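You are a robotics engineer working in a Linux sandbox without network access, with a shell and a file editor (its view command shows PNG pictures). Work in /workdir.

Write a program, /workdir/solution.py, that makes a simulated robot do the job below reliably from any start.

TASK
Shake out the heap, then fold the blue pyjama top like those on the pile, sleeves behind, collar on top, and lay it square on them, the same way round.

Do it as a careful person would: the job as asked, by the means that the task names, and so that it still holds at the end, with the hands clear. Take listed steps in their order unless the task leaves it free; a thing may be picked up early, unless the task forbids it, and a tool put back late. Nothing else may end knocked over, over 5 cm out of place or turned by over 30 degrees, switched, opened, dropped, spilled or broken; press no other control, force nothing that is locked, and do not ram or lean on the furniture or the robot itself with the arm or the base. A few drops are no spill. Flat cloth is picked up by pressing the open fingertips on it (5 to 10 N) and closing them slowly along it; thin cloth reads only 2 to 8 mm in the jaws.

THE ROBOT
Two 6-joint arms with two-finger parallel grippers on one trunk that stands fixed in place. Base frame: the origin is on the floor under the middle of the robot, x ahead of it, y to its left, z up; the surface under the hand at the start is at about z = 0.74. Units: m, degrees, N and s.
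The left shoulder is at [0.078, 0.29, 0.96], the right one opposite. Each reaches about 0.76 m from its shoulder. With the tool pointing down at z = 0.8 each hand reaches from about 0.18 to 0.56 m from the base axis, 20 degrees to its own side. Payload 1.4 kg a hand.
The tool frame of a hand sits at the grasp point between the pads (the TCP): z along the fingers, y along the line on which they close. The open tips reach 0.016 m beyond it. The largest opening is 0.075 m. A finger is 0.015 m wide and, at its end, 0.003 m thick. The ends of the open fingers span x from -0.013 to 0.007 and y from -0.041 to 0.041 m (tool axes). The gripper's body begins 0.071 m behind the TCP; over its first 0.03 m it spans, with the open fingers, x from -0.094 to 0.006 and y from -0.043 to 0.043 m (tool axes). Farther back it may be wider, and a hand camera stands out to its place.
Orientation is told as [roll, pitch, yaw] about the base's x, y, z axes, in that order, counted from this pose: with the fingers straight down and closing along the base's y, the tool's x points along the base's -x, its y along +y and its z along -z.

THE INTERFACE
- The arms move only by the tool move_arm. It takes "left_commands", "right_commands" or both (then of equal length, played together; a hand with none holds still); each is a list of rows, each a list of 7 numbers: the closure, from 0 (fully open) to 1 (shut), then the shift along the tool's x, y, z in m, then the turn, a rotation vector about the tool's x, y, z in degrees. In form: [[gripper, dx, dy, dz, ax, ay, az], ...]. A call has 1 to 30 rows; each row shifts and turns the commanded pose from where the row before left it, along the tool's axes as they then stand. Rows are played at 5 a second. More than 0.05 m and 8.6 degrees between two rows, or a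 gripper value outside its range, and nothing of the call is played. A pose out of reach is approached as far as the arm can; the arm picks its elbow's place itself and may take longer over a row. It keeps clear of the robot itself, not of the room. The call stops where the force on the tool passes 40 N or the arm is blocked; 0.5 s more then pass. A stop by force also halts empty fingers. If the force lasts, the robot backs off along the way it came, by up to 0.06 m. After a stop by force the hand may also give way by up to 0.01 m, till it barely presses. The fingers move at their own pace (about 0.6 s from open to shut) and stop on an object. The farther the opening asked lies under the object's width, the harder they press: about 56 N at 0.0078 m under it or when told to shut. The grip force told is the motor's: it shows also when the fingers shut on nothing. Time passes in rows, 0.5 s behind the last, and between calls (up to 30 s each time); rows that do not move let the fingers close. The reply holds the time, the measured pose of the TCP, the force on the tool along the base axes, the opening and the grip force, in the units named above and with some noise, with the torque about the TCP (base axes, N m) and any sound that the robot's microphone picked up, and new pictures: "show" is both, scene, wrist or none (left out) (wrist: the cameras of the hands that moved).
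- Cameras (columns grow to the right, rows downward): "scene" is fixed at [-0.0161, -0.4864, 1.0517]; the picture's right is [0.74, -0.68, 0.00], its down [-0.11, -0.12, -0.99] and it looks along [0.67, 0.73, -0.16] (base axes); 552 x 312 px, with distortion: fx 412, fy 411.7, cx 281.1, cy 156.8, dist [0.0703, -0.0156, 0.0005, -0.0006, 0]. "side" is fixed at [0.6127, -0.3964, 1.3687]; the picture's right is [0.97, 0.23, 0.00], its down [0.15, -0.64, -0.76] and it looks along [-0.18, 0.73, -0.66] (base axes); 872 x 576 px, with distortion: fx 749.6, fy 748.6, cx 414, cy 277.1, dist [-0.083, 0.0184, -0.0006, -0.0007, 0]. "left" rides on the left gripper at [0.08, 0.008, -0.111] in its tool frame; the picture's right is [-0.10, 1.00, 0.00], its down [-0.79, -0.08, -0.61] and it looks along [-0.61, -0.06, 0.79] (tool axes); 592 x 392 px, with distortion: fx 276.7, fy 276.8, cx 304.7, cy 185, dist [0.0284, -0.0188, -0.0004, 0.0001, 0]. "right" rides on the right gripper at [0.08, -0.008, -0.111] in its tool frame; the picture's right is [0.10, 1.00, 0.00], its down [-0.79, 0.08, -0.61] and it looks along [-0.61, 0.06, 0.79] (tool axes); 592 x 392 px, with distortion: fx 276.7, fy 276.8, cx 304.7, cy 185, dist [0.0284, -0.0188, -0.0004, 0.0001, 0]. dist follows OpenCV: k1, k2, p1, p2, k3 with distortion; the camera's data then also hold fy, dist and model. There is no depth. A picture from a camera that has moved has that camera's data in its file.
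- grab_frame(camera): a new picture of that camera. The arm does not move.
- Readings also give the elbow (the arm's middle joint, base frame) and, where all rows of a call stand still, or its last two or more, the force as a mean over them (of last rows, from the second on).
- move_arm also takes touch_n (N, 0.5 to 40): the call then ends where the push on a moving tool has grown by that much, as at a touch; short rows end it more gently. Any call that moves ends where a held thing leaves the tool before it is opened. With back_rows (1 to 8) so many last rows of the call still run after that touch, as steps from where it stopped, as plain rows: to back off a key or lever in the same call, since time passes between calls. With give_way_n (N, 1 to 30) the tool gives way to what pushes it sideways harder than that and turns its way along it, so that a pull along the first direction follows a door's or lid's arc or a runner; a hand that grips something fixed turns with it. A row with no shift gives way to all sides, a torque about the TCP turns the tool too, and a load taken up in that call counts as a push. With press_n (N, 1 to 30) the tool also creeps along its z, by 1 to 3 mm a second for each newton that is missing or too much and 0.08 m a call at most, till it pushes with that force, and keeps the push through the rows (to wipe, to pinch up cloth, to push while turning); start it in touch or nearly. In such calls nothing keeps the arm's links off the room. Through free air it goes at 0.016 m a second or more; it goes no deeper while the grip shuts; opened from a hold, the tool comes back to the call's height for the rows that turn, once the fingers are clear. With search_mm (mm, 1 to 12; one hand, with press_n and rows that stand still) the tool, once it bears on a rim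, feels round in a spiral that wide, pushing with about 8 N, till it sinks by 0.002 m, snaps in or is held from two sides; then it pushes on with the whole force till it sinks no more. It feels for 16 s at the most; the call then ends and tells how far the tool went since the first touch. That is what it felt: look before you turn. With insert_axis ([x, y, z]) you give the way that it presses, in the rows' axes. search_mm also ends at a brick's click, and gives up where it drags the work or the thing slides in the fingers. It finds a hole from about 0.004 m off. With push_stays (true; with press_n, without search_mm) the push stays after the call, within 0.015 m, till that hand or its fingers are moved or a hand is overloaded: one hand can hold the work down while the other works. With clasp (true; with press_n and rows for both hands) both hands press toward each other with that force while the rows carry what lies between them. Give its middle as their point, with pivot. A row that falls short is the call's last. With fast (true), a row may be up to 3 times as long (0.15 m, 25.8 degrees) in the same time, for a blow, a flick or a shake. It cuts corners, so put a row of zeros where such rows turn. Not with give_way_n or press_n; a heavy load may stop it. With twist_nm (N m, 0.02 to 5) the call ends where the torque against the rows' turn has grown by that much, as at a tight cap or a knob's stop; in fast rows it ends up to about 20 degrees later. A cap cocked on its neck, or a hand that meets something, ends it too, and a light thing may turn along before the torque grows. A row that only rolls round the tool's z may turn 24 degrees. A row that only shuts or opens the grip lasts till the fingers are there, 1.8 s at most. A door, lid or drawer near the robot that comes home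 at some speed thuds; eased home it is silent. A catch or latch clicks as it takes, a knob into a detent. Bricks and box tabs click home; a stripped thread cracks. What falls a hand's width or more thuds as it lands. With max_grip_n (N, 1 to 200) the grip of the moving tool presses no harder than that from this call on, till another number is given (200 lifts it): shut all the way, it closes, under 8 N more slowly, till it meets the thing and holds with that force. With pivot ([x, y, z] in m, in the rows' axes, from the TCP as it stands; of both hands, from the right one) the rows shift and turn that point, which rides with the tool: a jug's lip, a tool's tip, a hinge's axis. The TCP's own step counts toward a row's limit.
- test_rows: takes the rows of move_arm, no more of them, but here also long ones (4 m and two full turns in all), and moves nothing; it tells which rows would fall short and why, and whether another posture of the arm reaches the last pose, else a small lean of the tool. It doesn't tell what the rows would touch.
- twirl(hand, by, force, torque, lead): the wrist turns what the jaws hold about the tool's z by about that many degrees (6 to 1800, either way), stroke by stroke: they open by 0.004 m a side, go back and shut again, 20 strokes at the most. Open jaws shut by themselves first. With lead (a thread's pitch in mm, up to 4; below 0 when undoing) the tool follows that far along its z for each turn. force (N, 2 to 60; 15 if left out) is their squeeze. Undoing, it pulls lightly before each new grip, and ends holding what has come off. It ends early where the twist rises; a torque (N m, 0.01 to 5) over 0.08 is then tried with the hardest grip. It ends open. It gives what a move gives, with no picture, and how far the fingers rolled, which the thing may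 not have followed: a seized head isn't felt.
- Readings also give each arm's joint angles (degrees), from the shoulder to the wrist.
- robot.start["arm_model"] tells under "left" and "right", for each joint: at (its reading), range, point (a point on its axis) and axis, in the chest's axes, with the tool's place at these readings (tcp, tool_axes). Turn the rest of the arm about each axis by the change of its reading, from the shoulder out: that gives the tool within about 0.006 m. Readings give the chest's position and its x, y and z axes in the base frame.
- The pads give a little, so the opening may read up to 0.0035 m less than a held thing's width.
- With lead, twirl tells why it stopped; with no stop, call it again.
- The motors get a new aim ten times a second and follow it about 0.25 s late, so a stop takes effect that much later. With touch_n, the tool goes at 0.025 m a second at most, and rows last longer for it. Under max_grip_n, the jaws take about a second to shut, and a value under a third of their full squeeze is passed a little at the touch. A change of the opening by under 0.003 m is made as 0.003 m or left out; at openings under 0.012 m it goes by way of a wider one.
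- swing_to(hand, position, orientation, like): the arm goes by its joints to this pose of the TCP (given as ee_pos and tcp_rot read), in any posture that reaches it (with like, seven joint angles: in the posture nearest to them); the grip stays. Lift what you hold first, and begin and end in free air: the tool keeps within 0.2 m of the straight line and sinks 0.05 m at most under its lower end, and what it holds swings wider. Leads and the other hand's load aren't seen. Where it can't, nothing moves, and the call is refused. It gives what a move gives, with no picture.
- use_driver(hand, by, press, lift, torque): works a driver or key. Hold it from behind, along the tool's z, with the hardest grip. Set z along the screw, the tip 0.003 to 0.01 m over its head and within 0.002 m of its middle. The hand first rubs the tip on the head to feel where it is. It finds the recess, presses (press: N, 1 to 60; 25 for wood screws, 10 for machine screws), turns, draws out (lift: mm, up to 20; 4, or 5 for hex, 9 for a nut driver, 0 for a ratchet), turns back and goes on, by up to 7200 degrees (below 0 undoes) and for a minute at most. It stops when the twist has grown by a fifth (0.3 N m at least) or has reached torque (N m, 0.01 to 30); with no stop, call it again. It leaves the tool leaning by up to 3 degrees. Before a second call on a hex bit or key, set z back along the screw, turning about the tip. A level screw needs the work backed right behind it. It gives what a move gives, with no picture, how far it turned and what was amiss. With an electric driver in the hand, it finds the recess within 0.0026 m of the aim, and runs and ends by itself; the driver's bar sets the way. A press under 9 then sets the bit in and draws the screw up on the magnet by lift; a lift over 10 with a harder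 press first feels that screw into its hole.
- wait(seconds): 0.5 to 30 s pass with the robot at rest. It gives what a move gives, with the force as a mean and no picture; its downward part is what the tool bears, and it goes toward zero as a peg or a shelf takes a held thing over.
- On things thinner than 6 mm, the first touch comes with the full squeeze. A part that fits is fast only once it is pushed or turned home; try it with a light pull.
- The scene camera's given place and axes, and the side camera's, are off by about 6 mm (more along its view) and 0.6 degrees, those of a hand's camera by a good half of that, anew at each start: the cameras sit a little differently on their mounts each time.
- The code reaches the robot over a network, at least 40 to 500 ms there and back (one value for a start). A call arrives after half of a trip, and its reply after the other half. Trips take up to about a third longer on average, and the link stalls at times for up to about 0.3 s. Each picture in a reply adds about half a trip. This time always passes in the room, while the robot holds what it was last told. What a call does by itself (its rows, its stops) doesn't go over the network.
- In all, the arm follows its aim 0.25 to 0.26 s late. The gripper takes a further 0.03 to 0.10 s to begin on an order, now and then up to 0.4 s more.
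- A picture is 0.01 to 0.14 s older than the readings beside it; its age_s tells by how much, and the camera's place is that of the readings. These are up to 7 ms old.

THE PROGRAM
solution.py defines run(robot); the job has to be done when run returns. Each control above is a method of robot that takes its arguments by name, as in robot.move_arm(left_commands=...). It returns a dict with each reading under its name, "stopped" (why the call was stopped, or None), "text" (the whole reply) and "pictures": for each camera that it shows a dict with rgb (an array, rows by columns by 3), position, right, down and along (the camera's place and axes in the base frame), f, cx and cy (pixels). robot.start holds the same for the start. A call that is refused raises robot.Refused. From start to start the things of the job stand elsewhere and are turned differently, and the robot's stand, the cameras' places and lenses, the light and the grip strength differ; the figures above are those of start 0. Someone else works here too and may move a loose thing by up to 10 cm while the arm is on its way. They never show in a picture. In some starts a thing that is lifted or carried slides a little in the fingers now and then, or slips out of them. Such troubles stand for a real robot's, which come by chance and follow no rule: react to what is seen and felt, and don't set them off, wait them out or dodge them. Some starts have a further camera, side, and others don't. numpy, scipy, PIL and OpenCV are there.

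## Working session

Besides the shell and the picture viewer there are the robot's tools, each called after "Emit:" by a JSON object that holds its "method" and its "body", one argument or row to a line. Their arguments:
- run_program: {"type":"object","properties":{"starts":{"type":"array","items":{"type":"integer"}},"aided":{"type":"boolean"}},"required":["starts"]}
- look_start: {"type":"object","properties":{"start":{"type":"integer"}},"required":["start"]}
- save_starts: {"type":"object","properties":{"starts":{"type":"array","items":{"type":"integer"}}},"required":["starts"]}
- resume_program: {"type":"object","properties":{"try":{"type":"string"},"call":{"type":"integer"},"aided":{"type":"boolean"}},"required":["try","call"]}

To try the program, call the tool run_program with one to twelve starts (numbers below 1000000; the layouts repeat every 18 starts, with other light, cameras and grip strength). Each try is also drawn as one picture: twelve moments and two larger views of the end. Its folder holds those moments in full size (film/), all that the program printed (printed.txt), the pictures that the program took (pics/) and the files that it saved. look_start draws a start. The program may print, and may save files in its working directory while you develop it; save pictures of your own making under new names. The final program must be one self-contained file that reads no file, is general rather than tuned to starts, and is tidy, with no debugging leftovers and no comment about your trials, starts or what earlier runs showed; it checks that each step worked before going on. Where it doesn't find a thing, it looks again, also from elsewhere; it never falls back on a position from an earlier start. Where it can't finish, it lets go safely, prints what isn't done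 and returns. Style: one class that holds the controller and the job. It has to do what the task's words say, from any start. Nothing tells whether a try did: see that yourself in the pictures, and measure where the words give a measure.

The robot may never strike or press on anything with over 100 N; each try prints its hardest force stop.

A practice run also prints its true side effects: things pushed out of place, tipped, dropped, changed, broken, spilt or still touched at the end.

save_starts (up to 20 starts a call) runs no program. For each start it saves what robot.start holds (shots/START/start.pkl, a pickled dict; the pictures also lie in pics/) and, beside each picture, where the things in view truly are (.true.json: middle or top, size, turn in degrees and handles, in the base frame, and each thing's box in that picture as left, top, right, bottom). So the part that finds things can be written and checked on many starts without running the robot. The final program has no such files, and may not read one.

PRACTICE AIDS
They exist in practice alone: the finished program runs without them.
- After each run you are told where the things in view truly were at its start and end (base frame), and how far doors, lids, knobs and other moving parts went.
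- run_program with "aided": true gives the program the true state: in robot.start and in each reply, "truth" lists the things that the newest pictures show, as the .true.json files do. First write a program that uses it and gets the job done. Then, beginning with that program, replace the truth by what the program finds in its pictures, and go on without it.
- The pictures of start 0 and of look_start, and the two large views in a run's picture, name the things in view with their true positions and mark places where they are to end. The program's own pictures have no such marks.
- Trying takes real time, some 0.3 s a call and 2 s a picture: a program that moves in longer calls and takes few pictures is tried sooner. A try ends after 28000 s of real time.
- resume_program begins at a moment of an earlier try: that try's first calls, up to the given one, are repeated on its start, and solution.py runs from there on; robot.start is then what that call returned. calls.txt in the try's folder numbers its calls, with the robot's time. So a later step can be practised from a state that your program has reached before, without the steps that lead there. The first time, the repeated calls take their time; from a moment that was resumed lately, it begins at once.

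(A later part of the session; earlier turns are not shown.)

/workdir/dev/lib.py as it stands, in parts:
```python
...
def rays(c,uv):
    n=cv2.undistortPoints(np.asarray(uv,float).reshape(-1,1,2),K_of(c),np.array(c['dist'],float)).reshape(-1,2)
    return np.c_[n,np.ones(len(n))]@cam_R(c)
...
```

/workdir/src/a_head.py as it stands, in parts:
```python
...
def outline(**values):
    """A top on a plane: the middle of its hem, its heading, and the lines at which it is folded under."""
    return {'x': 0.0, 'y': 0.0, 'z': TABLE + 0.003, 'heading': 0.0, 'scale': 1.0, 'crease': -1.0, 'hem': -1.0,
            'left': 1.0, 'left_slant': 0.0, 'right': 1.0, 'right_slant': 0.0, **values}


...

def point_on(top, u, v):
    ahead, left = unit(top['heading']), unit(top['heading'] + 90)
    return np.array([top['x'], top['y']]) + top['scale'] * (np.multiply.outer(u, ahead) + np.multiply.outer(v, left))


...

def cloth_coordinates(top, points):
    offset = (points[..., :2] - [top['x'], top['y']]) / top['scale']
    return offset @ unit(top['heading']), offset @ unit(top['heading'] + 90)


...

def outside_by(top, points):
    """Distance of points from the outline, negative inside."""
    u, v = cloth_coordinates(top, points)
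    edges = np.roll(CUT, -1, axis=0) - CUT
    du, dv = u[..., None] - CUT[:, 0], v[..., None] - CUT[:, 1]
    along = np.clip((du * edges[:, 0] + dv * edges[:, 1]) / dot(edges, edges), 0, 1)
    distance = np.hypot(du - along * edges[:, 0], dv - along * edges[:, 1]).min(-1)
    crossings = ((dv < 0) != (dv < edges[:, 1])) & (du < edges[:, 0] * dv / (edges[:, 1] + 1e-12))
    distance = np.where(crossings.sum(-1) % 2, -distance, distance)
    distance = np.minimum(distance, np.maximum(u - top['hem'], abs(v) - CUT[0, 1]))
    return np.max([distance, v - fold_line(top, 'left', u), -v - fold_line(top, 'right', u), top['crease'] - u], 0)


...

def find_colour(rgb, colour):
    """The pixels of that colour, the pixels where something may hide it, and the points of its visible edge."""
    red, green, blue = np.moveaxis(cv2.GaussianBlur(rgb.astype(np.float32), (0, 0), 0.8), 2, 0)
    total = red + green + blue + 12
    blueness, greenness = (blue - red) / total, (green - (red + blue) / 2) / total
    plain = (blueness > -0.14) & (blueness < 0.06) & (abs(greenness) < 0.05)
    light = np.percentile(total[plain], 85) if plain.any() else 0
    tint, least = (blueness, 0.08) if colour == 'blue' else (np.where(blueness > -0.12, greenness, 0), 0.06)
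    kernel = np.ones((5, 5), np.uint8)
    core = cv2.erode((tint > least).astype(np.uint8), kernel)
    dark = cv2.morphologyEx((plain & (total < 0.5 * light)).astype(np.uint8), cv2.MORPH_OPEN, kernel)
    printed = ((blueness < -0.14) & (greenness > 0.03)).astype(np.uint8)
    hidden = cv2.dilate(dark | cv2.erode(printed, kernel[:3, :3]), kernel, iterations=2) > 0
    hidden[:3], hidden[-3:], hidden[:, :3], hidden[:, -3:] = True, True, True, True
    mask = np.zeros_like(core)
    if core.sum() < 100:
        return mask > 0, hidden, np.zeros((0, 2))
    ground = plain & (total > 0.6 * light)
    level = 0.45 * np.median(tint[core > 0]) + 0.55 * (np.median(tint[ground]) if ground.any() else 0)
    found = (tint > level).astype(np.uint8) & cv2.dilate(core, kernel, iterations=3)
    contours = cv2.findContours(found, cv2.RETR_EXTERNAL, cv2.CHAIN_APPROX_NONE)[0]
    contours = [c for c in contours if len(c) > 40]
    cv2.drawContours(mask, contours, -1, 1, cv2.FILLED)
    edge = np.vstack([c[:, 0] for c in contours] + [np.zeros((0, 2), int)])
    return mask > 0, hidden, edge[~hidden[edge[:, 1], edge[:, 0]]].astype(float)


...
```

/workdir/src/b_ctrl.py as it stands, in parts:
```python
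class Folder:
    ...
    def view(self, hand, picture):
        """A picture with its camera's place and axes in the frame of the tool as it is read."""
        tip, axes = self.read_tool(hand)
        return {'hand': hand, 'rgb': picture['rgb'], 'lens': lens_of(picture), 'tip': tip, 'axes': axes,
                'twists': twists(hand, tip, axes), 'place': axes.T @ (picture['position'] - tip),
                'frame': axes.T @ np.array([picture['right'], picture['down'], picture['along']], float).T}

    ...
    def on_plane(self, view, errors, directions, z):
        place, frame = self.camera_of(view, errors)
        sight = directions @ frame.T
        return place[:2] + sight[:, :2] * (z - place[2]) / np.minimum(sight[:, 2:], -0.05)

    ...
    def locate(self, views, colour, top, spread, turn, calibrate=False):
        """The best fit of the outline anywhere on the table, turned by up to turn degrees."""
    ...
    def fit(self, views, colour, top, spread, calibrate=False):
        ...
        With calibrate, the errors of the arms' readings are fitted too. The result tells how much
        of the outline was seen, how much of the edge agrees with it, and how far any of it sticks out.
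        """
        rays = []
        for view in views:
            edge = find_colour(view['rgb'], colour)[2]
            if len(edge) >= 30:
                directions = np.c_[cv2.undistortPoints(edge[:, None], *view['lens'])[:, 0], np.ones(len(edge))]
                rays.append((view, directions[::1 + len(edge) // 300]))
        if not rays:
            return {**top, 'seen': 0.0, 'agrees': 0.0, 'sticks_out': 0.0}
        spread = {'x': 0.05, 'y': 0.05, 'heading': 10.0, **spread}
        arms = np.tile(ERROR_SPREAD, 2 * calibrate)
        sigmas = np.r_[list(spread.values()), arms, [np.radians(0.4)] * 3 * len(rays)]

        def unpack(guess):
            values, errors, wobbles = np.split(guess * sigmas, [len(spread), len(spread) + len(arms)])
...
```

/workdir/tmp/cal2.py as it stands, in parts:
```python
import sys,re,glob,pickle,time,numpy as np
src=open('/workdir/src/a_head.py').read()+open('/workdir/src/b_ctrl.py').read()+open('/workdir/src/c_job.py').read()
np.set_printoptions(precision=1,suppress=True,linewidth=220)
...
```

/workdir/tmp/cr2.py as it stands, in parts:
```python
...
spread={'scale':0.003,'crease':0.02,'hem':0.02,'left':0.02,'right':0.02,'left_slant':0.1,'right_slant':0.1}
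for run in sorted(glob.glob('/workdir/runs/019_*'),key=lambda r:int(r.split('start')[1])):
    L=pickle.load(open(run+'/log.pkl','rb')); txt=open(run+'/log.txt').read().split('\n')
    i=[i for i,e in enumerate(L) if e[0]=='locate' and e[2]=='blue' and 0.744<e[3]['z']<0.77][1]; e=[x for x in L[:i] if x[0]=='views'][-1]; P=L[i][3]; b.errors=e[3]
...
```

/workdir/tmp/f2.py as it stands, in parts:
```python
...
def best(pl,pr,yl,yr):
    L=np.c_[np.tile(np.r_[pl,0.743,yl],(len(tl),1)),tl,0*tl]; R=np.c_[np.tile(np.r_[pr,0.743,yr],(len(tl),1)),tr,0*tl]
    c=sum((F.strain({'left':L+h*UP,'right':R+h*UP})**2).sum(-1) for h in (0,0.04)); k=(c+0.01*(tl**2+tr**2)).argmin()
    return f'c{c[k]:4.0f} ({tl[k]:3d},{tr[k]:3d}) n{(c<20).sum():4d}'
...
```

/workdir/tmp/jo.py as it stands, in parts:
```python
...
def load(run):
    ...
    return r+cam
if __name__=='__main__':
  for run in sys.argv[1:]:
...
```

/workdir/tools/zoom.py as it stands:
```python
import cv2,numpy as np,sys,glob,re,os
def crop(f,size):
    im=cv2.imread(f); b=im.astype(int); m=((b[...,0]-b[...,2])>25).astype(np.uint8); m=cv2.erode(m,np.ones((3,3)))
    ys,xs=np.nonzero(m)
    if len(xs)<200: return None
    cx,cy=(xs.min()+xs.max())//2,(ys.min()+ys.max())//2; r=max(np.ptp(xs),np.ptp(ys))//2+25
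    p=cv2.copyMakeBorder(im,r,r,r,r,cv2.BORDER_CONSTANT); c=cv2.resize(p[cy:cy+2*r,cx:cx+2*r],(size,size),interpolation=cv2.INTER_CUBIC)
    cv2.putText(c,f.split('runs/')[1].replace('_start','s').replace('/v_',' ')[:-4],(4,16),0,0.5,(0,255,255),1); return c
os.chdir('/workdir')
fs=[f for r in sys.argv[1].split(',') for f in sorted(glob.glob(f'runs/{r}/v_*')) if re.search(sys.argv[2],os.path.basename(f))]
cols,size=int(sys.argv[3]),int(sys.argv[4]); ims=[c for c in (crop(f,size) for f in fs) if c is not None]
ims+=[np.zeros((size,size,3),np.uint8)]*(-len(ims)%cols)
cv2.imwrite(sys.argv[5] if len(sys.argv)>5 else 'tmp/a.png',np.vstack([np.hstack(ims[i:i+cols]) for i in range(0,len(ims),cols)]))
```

View /workdir/tmp/a.png

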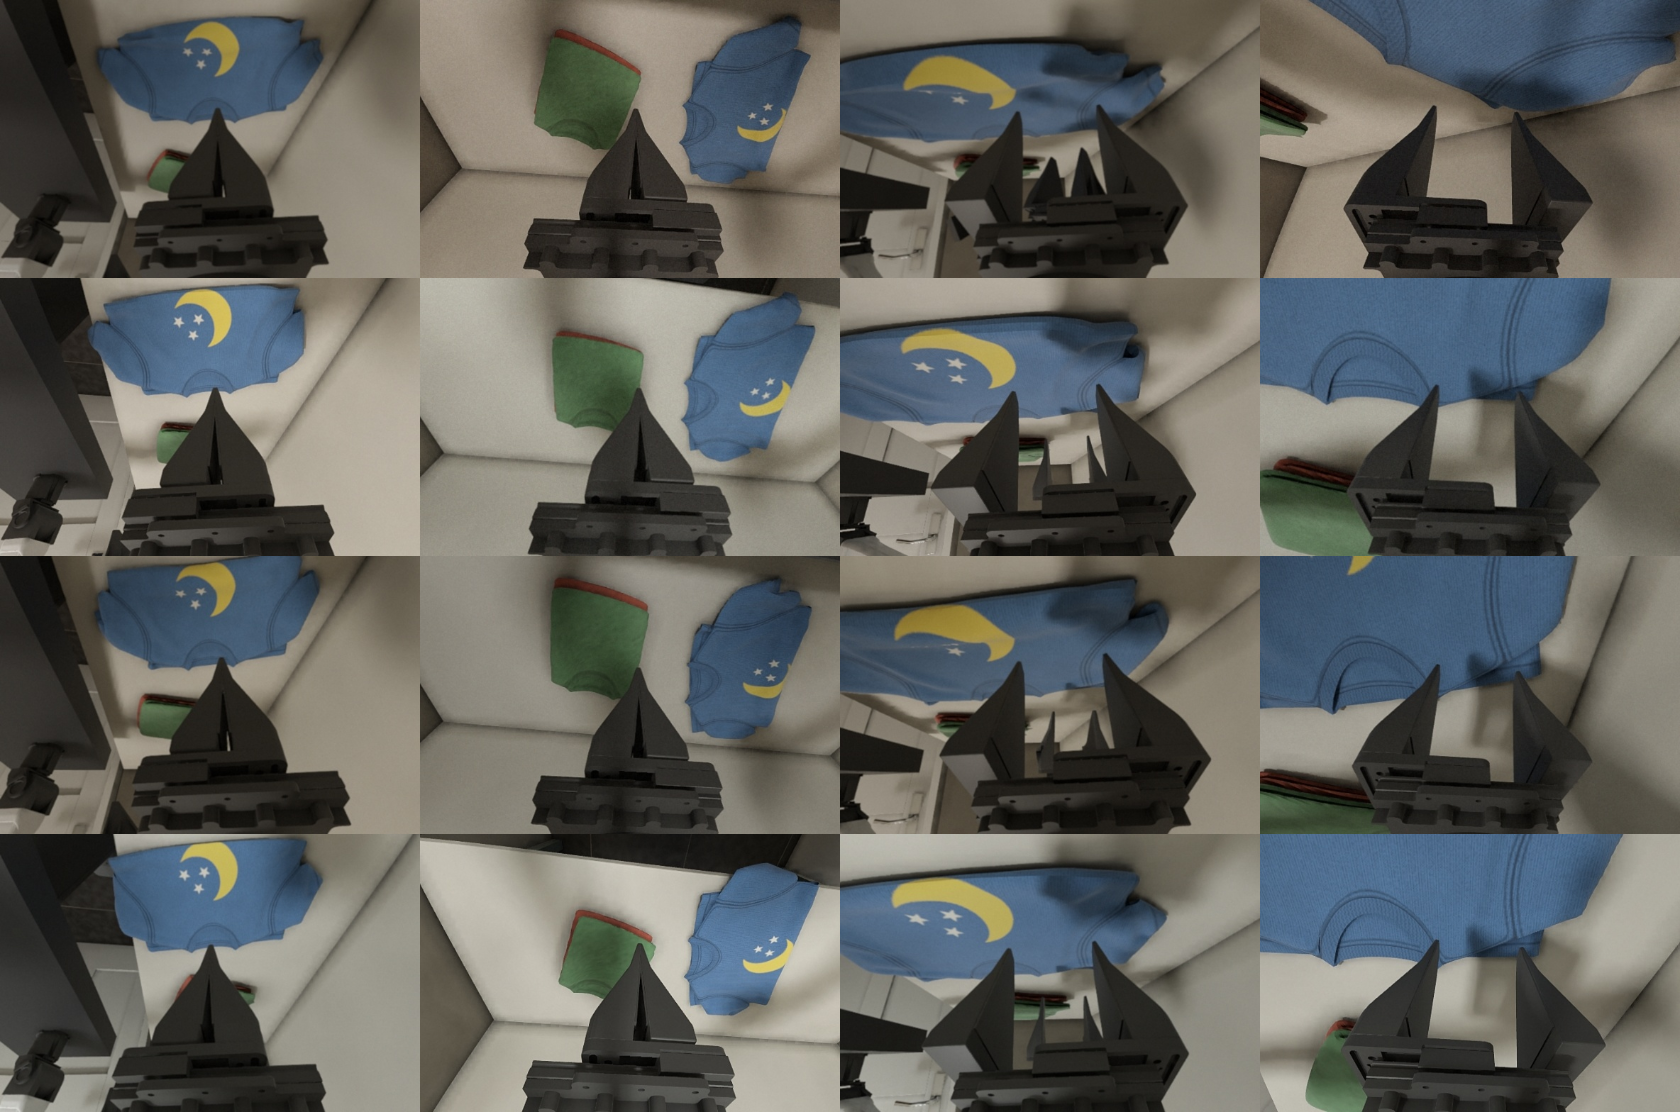

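```bash
cd /workdir && cat > tmp/cr3.py <<'EOF'
import sys,re,glob,pickle,cv2,numpy as np
src=open('/workdir/src/a_head.py').read()+open('/workdir/src/b_ctrl.py').read()+open('/workdir/src/c_job.py').read()
np.set_printoptions(precision=0,suppress=True,linewidth=220)
D=[]
for run in sorted(glob.glob('/workdir/runs/019_*'),key=lambda r:int(r.split('start')[1])):
    L=pickle.load(open(run+'/log.pkl','rb'))
    i=[i for i,e in enumerate(L) if e[0]=='locate' and e[2]=='blue' and 0.744<e[3]['z']<0.77][1]; e=[x for x in L[:i] if x[0]=='views'][-1]; D.append((run,e[2],e[3],L[i][3],L[i][4]))
def feats(G,b,v,P):
    """neck by collar-only search; stars' centroid"""
    e=G['find_colour'](v['rgb'],'blue')[2]; d=np.c_[cv2.undistortPoints(e[:,None],*v['lens'])[:,0],np.ones(len(e))]; p=b.on_plane(v,b.errors['left'],d,0.746)
    u,w=G['cloth_coordinates'](P,p); k=(u>0.4)&(abs(w)<0.085); best=[]
    for dv in np.arange(-0.03,0.03,0.001):
        for du in np.arange(-0.012,0.012,0.002):
            x,y=G['point_on'](P,du,dv); best.append((np.minimum(abs(G['outside_by']({**P,'x':x,'y':y},p[k])),0.005).mean(),du,dv))
    _,du,dv=min(best); neck=G['point_on'](P,0.434+du,dv)
    m=G['find_colour'](v['rgb'],'blue')[0]; r=v['rgb'].astype(float); t=r.sum(2); y=(m&((r[...,0]-r[...,2])/(t+12)>0.12)); ys,xs=np.nonzero(y); q=np.c_[xs,ys].astype(float)
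    p=b.on_plane(v,b.errors['left'],np.c_[cv2.undistortPoints(q[:,None],*v['lens'])[:,0],np.ones(len(q))],0.752); u,w=G['cloth_coordinates'](P,p); o=w>np.percentile(w,96)
    return neck,p[o].mean(0)
FE={}
def test(name,subs,extra,which=slice(None)):
    s=src
    for a,c in subs: assert a in s,a; s=s.replace(a,c)
    G={}; exec(s,G); b=G['Folder'].__new__(G['Folder']); out=[]
    for run,V,E,P,T in D:
        b.errors=E; P={**G['outline'](),**P}
        if run not in FE: FE[run]=feats(G,b,V[0],P)
        sp={'scale':0.003,'crease':0.02,'hem':0.02,'left':0.02,'right':0.02,'left_slant':0.1,'right_slant':0.1,**extra}
        Q=b.locate(V[which],'blue',{**G['outline'](),**T},sp,10); out.append([G['cloth_coordinates'](Q,p)[1]*1000 for p in FE[run]]+[Q['agrees']*100])
    o=np.array(out); print(name.ljust(16),'neck',o[:,0],'moon',o[:,1]-o[:,1].mean(),'sd %.1f %.1f'%(np.sqrt((o[:,0]**2).mean()),o[:,1].std()),'agr %.0f'%o[:,2].mean(),flush=True)
sl=[("'crease': -1.0, 'hem': -1.0,","'crease': -1.0, 'hem': -1.0, 'crease_slant': 0.0, 'hem_slant': 0.0, 'bow': 0.0,"),("np.maximum(u - top['hem'],","np.maximum(u - top['hem'] - top['hem_slant'] * v,"),("top['crease'] - u], 0)","top['crease'] + top['crease_slant'] * v + top['bow'] * v * v - u], 0)")]
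ev=[("rays.append((view, directions[::1 + len(edge) // 300]))","cells = (self.on_plane(view, self.errors[view['hand']], directions, top['z']) / 0.005).round(); rays.append((view, directions[np.unique(cells, axis=0, return_index=True)[1]]))")]
if __name__=='__main__':
  k=sys.argv[1]; S={'crease_slant':0.05,'hem_slant':0.05}
  if k=='0': test('base',[],{}); test('base L',[],{},slice(0,1))
  if k=='1': test('slant',sl,S); test('slant L',sl,S,slice(0,1))
  if k=='2': test('slant even',sl+ev,S); test('slant even L',sl+ev,S,slice(0,1))
  if k=='3': test('bow even',sl+ev,{**S,'bow':0.3}); test('bow even L',sl+ev,{**S,'bow':0.3},slice(0,1))
EOF
nproc; for k in 0 1 2 3; do OMP_NUM_THREADS=1 python3 tmp/cr3.py $k > tmp/o$k.txt 2>&1 & done; wait; cat tmp/o[0-3].txt
```

```text
2
Traceback (most recent call last):
  File "/workdir/tmp/cr3.py", line 34, in <module>
    if k=='0': test('base',[],{}); test('base L',[],{},slice(0,1))
               ~~~~^^^^^^^^^^^^^^
  File "/workdir/tmp/cr3.py", line 26, in test
    if run not in FE: FE[run]=feats(G,b,V[0],P)
                              ~~~~~^^^^^^^^^^^^
  File "/workdir/tmp/cr3.py", line 17, in feats
    p=b.on_plane(v,b.errors['left'],np.c_[cv2.undistortPoints(q[:,None],*v['lens'])[:,0],np.ones(len(q))],0.752); u,w=G['cloth_coordinates'](P,p); o=w>np.percentile(w,96)
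                                          ~~~~~~~~~~~~~~~~~~~^^^^^^^^^^^^^^^^^^^^^^
cv2.error: OpenCV(4.12.0) /io/opencv/modules/calib3d/src/undistort.dispatch.cpp:347: error: (-215:Assertion failed) CV_IS_MAT(_src) && CV_IS_MAT(_dst) && (_src->rows == 1 || _src->cols == 1) && (_dst->rows == 1 || _dst->cols == 1) && _src->cols + _src->rows - 1 == _dst->rows + _dst->cols - 1 && (CV_MAT_TYPE(_src->type) == CV_32FC2 || CV_MAT_TYPE(_src->type) == CV_64FC2) && (CV_MAT_TYPE(_dst->type) == CV_32FC2 || CV_MAT_TYPE(_dst->type) == CV_64FC2) in function 'cvUndistortPointsInternal'

Traceback (most recent call last):
  File "/workdir/tmp/cr3.py", line 35, in <module>
    if k=='1': test('slant',sl,S); test('slant L',sl,S,slice(0,1))
               ~~~~^^^^^^^^^^^^^^
  File "/workdir/tmp/cr3.py", line 26, in test
    if run not in FE: FE[run]=feats(G,b,V[0],P)
                              ~~~~~^^^^^^^^^^^^
  File "/workdir/tmp/cr3.py", line 17, in feats
    p=b.on_plane(v,b.errors['left'],np.c_[cv2.undistortPoints(q[:,None],*v['lens'])[:,0],np.ones(len(q))],0.752); u,w=G['cloth_coordinates'](P,p); o=w>np.percentile(w,96)
                                          ~~~~~~~~~~~~~~~~~~~^^^^^^^^^^^^^^^^^^^^^^
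cv2.error: OpenCV(4.12.0) /io/opencv/modules/calib3d/src/undistort.dispatch.cpp:347: error: (-215:Assertion failed) CV_IS_MAT(_src) && CV_IS_MAT(_dst) && (_src->rows == 1 || _src->cols == 1) && (_dst->rows == 1 || _dst->cols == 1) && _src->cols + _src->rows - 1 == _dst->rows + _dst->cols - 1 && (CV_MAT_TYPE(_src->type) == CV_32FC2 || CV_MAT_TYPE(_src->type) == CV_64FC2) && (CV_MAT_TYPE(_dst->type) == CV_32FC2 || CV_MAT_TYPE(_dst->type) == CV_64FC2) in function 'cvUndistortPointsInternal'

Traceback (most recent call last):
  File "/workdir/tmp/cr3.py", line 36, in <module>
    if k=='2': test('slant even',sl+ev,S); test('slant even L',sl+ev,S,slice(0,1))
               ~~~~^^^^^^^^^^^^^^^^^^^^^^
  File "/workdir/tmp/cr3.py", line 26, in test
    if run not in FE: FE[run]=feats(G,b,V[0],P)
                              ~~~~~^^^^^^^^^^^^
  File "/workdir/tmp/cr3.py", line 17, in feats
    p=b.on_plane(v,b.errors['left'],np.c_[cv2.undistortPoints(q[:,None],*v['lens'])[:,0],np.ones(len(q))],0.752); u,w=G['cloth_coordinates'](P,p); o=w>np.percentile(w,96)
                                          ~~~~~~~~~~~~~~~~~~~^^^^^^^^^^^^^^^^^^^^^^
cv2.error: OpenCV(4.12.0) /io/opencv/modules/calib3d/src/undistort.dispatch.cpp:347: error: (-215:Assertion failed) CV_IS_MAT(_src) && CV_IS_MAT(_dst) && (_src->rows == 1 || _src->cols == 1) && (_dst->rows == 1 || _dst->cols == 1) && _src->cols + _src->rows - 1 == _dst->rows + _dst->cols - 1 && (CV_MAT_TYPE(_src->type) == CV_32FC2 || CV_MAT_TYPE(_src->type) == CV_64FC2) && (CV_MAT_TYPE(_dst->type) == CV_32FC2 || CV_MAT_TYPE(_dst->type) == CV_64FC2) in function 'cvUndistortPointsInternal'

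Traceback (most recent call last):
  File "/workdir/tmp/cr3.py", line 37, in <module>
    if k=='3': test('bow even',sl+ev,{**S,'bow':0.3}); test('bow even L',sl+ev,{**S,'bow':0.3},slice(0,1))
               ~~~~^^^^^^^^^^^^^^^^^^^^^^^^^^^^^^^^^^
  File "/workdir/tmp/cr3.py", line 26, in test
    if run not in FE: FE[run]=feats(G,b,V[0],P)
                              ~~~~~^^^^^^^^^^^^
  File "/workdir/tmp/cr3.py", line 17, in feats
    p=b.on_plane(v,b.errors['left'],np.c_[cv2.undistortPoints(q[:,None],*v['lens'])[:,0],np.ones(len(q))],0.752); u,w=G['cloth_coordinates'](P,p); o=w>np.percentile(w,96)
                                          ~~~~~~~~~~~~~~~~~~~^^^^^^^^^^^^^^^^^^^^^^
cv2.error: OpenCV(4.12.0) /io/opencv/modules/calib3d/src/undistort.dispatch.cpp:347: error: (-215:Assertion failed) CV_IS_MAT(_src) && CV_IS_MAT(_dst) && (_src->rows == 1 || _src->cols == 1) && (_dst->rows == 1 || _dst->cols == 1) && _src->cols + _src->rows - 1 == _dst->rows + _dst->cols - 1 && (CV_MAT_TYPE(_src->type) == CV_32FC2 || CV_MAT_TYPE(_src->type) == CV_64FC2) && (CV_MAT_TYPE(_dst->type) == CV_32FC2 || CV_MAT_TYPE(_dst->type) == CV_64FC2) in function 'cvUndistortPointsInternal'
```

```bash
cd /workdir && sed -i 's/q=np.c_\[xs,ys\].astype(float)/q=np.ascontiguousarray(np.c_[xs,ys],float)/' tmp/cr3.py; for k in 0 1 2 3; do OMP_NUM_THREADS=1 python3 tmp/cr3.py $k > tmp/o$k.txt 2>&1 & done; wait; tail -n 3 tmp/o[0-3].txt | cut -c1-250
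```

```text
==> tmp/o0.txt <==
                                          ~~~~~~~~~~~~~~~~~~~^^^^^^^^^^^^^^^^^^^^^^
cv2.error: OpenCV(4.12.0) /io/opencv/modules/calib3d/src/undistort.dispatch.cpp:347: error: (-215:Assertion failed) CV_IS_MAT(_src) && CV_IS_MAT(_dst) && (_src->rows == 1 || _src->cols == 1) && (_dst->rows == 1 || _dst->cols == 1) && _src->cols + _sr


==> tmp/o1.txt <==
                                          ~~~~~~~~~~~~~~~~~~~^^^^^^^^^^^^^^^^^^^^^^
cv2.error: OpenCV(4.12.0) /io/opencv/modules/calib3d/src/undistort.dispatch.cpp:347: error: (-215:Assertion failed) CV_IS_MAT(_src) && CV_IS_MAT(_dst) && (_src->rows == 1 || _src->cols == 1) && (_dst->rows == 1 || _dst->cols == 1) && _src->cols + _sr


==> tmp/o2.txt <==
                                          ~~~~~~~~~~~~~~~~~~~^^^^^^^^^^^^^^^^^^^^^^
cv2.error: OpenCV(4.12.0) /io/opencv/modules/calib3d/src/undistort.dispatch.cpp:347: error: (-215:Assertion failed) CV_IS_MAT(_src) && CV_IS_MAT(_dst) && (_src->rows == 1 || _src->cols == 1) && (_dst->rows == 1 || _dst->cols == 1) && _src->cols + _sr


==> tmp/o3.txt <==
                                          ~~~~~~~~~~~~~~~~~~~^^^^^^^^^^^^^^^^^^^^^^
cv2.error: OpenCV(4.12.0) /io/opencv/modules/calib3d/src/undistort.dispatch.cpp:347: error: (-215:Assertion failed) CV_IS_MAT(_src) && CV_IS_MAT(_dst) && (_src->rows == 1 || _src->cols == 1) && (_dst->rows == 1 || _dst->cols == 1) && _src->cols + _sr
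```

```bash
cd /workdir && python3 - <<'EOF'
s=open('tmp/cr3.py').read()
s=s.replace("y=(m&((r[...,0]-r[...,2])/(t+12)>0.12))","y=cv2.erode(((np.minimum(r[...,0],r[...,1])-r[...,2])/(t+12)>0.13).astype(np.uint8),np.ones((2,2)))")
s=s.replace("o=w>np.percentile(w,96)","k=(u<0.33)&(u>0.2)&(abs(w)<0.1); p=p[k]; w=w[k]; o=w>np.percentile(w,96)")
open('tmp/cr3.py','w').write(s)
EOF
for k in 0 1 2 3; do OMP_NUM_THREADS=1 python3 tmp/cr3.py $k > tmp/o$k.txt 2>&1 & done; wait; tail -qn 2 tmp/o[0-3].txt | cut -c1-250
```

```text
base             neck [ -5.   2.  -3.  13.   3.  -7.   1. -16.  -3. -10.   3. -11.] moon [ 0.  1. -2.  8.  2. -3.  7. -6.  0. -5.  4. -6.] sd 7.9 4.5 agr 88
base L           neck [ -7.   1.  -2.   4.   2.  -6.  15. -18.  -4.  -7.   4. -11.] moon [-2.  0. -2. -0. -1. -0. 18. -9. -1. -2.  5. -6.] sd 8.5 6.2 agr 90
slant            neck [-1.  1.  4. 10.  3. -1.  2. -7. -5. -8.  2. -2.] moon [-0.  1. -1.  7.  1. -2. 14. -5. -9. -5.  2. -4.] sd 4.8 5.9 agr 90
slant L          neck [ -3.  -1.   2.   2.   1.  -4.  -1.  -8.  -4.  -2.   2. -10.] moon [-1.  1. -0. -0. -1. -4. 12. -4. -5.  1.  6. -5.] sd 4.3 4.6 agr 90
slant even       neck [-0.  2.  5.  8.  3. -1.  3. -5. -2. -6.  2. -1.] moon [-2. -1. -1.  5. -0. -3. 14. -5. -1. -5.  2. -4.] sd 3.9 5.0 agr 88
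slant even L     neck [-4.  1.  2.  2.  1. -3. -1. -8. -3. -1.  2. -9.] moon [-2.  1. -0. -1. -1. -4. 11. -4. -5.  2.  5. -4.] sd 4.0 4.4 agr 89
bow even         neck [-1.  2.  5.  8.  3. -1.  4. -5. -2. -6.  2. -1.] moon [-2. -0. -1.  5. -0. -3. 15. -5. -1. -5.  2. -4.] sd 3.9 5.2 agr 88
bow even L       neck [-3.  1.  2.  2.  1. -2. -1. -8. -3. -1.  2. -9.] moon [-2.  1. -0. -1. -1. -3. 11. -4. -5.  2.  5. -3.] sd 4.0 4.3 agr 90
```

```bash
cd /workdir && ls runs/019_start9/v_* | sed 's/.*v_//' | tr '\n' ' '; python3 tools/zoom.py '019_start9' '0(29|3[0-9])_(carry|pinch)' 4 400 tmp/a.png; grep "carry\|hem \[" runs/019_start9/log.txt | tail -14 | cut -c1-190
```

```text
000_see_side.jpg 001_look_left.jpg 001_look_right.jpg 002_look_left.jpg 002_look_right.jpg 003_look_left.jpg 003_look_right.jpg 003_see_side.jpg 004_look_left.jpg 004_look_right.jpg 009_pinch_scene.jpg 009_pinch_side.jpg 011_shake_scene.jpg 011_shake_side.jpg 017_look_left.jpg 017_look_right.jpg 017_see_side.jpg 018_look_left.jpg 018_look_right.jpg 018_see_side.jpg 023_look_left.jpg 023_look_right.jpg 023_see_side.jpg 024_look_left.jpg 024_look_right.jpg 024_see_side.jpg 025_look_left.jpg 025_look_right.jpg 030_pinch_scene.jpg 030_pinch_side.jpg 031_carry_scene.jpg 031_carry_side.jpg 032_carry_scene.jpg 032_carry_side.jpg 033_carry_scene.jpg 033_carry_side.jpg 034_carry_scene.jpg 034_carry_side.jpg 035_carry_scene.jpg 035_carry_side.jpg 036_carry_scene.jpg 036_carry_side.jpg 039_look_left.jpg 039_look_right.jpg 039_see_side.jpg 040_laid_scene.jpg 040_laid_side.jpg 045_look_left.jpg 045_look_right.jpg 045_see_side.jpg 046_back_scene.jpg 046_back_side.jpg 046_end_scene.jpg 046_end_side.jpg #13 74s carry n15 |l [0.554 0.068 0.822] [ 14.  13. -34.] e[-1. -1. -1.] F-1 w4.0 |r [0.273 0.011 0.826] [ 14.  -1.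 -15.] e[-4.  2.  3.] F-0 w3.6
#14 77s carry n8 |l [0.539 0.14  0.766] [ 13.  13. -28.] e[-0. -3.  6.] F1 w4.0 |r [0.263 0.087 0.76 ] [ 13.   0. -16.] e[ 2.  4. -0.] F0 w3.6
#31 133s carry n16 |l [0.385 0.092 1.107] [-66.  37.  -3.] e[-1.  2. -3.] F1 w6.1 |r [ 0.455 -0.053  1.104] [-66. -13.  26.] e[ 2. -5. -6.] F-2 w6.1
      hem [[0.486, -0.065, 1.061], [0.479, -0.055, 0.866]] slv [[0.402, 0.013, 0.791], [0.458, 0.011, 0.988]] neck [0.463, -0.082, 1.029]
#32 138s carry n15 |l [ 0.41  -0.123  1.117] [-23.  34. -45.] e[-4.  7. -0.] F1 w5.1 |r [ 0.551 -0.189  1.109] [-33.  -7.  63.] e[-6. -7. -8.] F-2 w5.5
      hem [[0.595, -0.177, 1.079], [0.569, -0.18, 0.875]] slv [[0.464, -0.182, 0.804], [0.534, -0.14, 1.0]] neck [0.579, -0.208, 1.039]
#33 143s carry n15 |l [ 0.354 -0.289  0.993] [-21.  31. -54.] e[-3.  2. -4.] F-2 w5.1 |r [ 0.5   -0.337  0.999] [-22.   9.  14.] e[0. 5. 2.] F-0 w5.3
      hem [[0.544, -0.333, 0.958], [0.543, -0.292, 0.783]] slv [[0.482, -0.215, 0.784], [0.479, -0.307, 0.874]] neck [0.54, -0.354, 0.937]
#34 145s carry n5 |l [ 0.341 -0.34   0.965] [-22.  33. -51.] e[ 1. -3.  5.] F-2 w5.1 |r [ 0.483 -0.392  0.959] [-22.   4.  19.] e[-1. -4. -1.] F2 w5.3
      hem [[0.527, -0.384, 0.918], [0.533, -0.304, 0.789]] slv [[0.481, -0.221, 0.787], [0.461, -0.352, 0.837]] neck [0.523, -0.403, 0.894]
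#35 149s carry n12 |l [ 0.382 -0.228  0.833] [-20.  30. -50.] e[ 2. -3.  1.] F0 w5.1 |r [ 0.523 -0.279  0.833] [-20.  -6.  14.] e[-1. -3.  1.] F1 w5.3
      hem [[0.557, -0.281, 0.788], [0.534, -0.3, 0.783]] slv [[0.481, -0.221, 0.785], [0.481, -0.314, 0.791]] neck [0.544, -0.341, 0.798]
#36 151s carry n5 |l [ 0.396 -0.183  0.804] [-20.  31. -50.] e[ 0. -2. -2.] F-2 w5.1 |r [ 0.538 -0.235  0.805] [-20.  -6.  16.] e[-1. -2. -1.] F0 w5.3
      hem [[0.567, -0.259, 0.783], [0.534, -0.3, 0.783]] slv [[0.481, -0.22, 0.782], [0.484, -0.297, 0.796]] neck [0.558, -0.301, 0.785]
```

View /workdir/tmp/a.png

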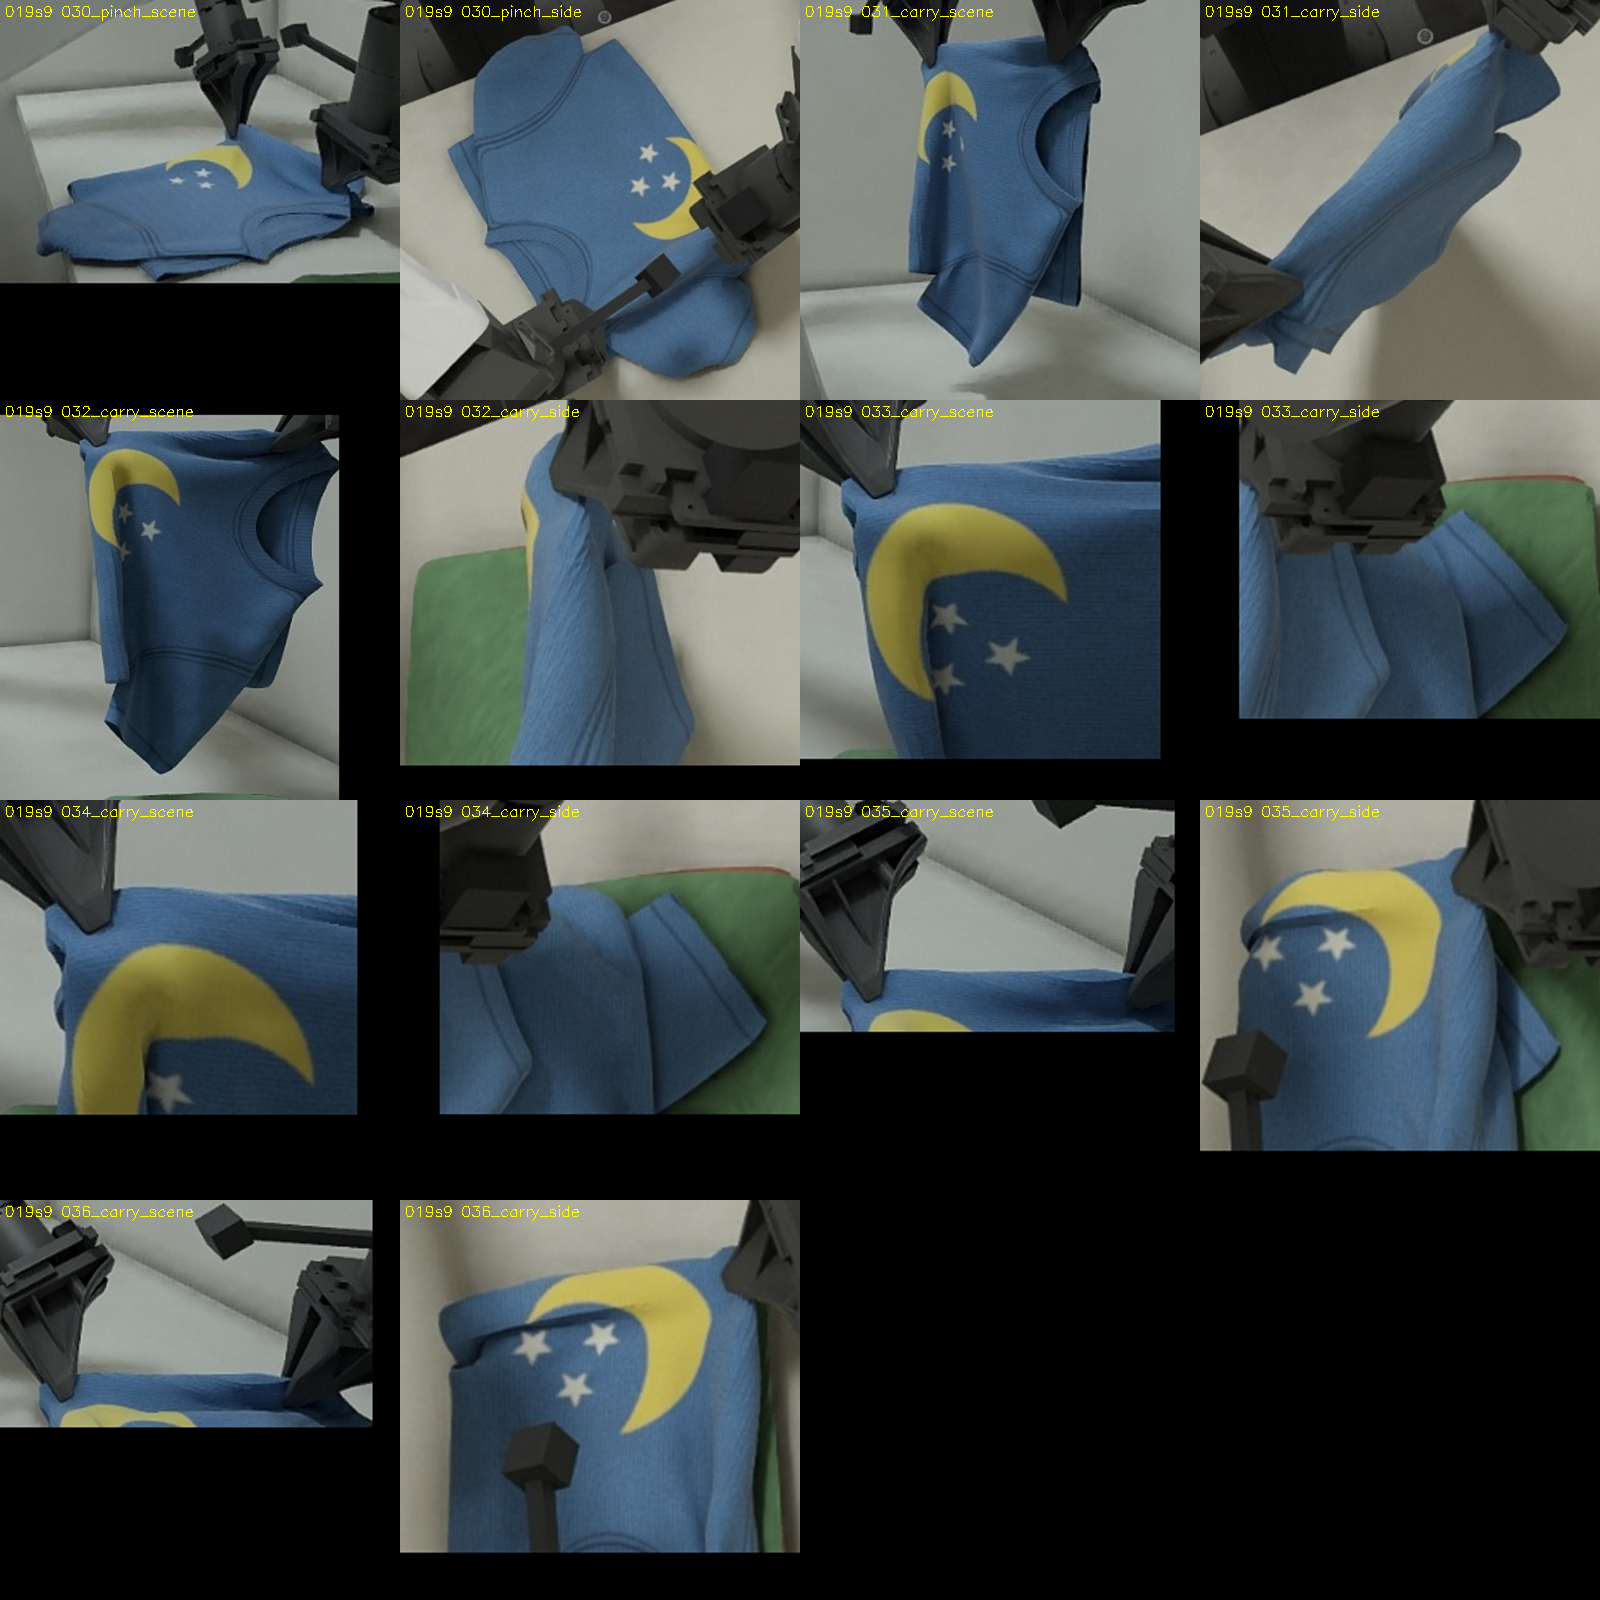

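```bash
cd /workdir && cat > tools/hang.py <<'EOF'
# hang.py glob k cam : picture after the k-th carry of the second lift
import sys,glob,re,cv2,numpy as np
def crop(f,size,name):
    im=cv2.imread(f)
    if im is None: return np.zeros((size,size,3),np.uint8)
    b=im.astype(int); m=((b[...,0]-b[...,2])>20).astype(np.uint8); m=cv2.erode(m,np.ones((3,3))); ys,xs=np.nonzero(m)
    if len(xs)<100: return np.zeros((size,size,3),np.uint8)
    cx,cy=(xs.min()+xs.max())//2,(ys.min()+ys.max())//2; r=max(np.ptp(xs),np.ptp(ys))//2+20
    p=cv2.copyMakeBorder(im,r,r,r,r,cv2.BORDER_CONSTANT); c=cv2.resize(p[cy:cy+2*r,cx:cx+2*r],(size,size),interpolation=cv2.INTER_CUBIC)
    c=np.clip(c*1.4,0,255).astype(np.uint8); cv2.putText(c,name,(4,16),0,0.5,(0,255,255),1); return c
ims=[]; size=280
for run in sorted(glob.glob('/workdir/runs/'+sys.argv[1]),key=lambda r:int(r.split('start')[1])):
    fs=sorted(glob.glob(run+'/v_*_carry_scene.jpg'))
    for k in map(int,sys.argv[2].split(',')):
        ims.append(crop(fs[k].replace('scene',sys.argv[3] if len(sys.argv)>3 else 'scene') if k<len(fs) else '',size,run.split('start')[1]+' k%d'%k))
ims+=[0*ims[0]]*(-len(ims)%6); cv2.imwrite('/workdir/tmp/a.png',np.vstack([np.hstack(ims[i:i+6]) for i in range(0,len(ims),6)]))
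EOF
python3 tools/hang.py '019_*' 0,1
```

```text
(no output)
```

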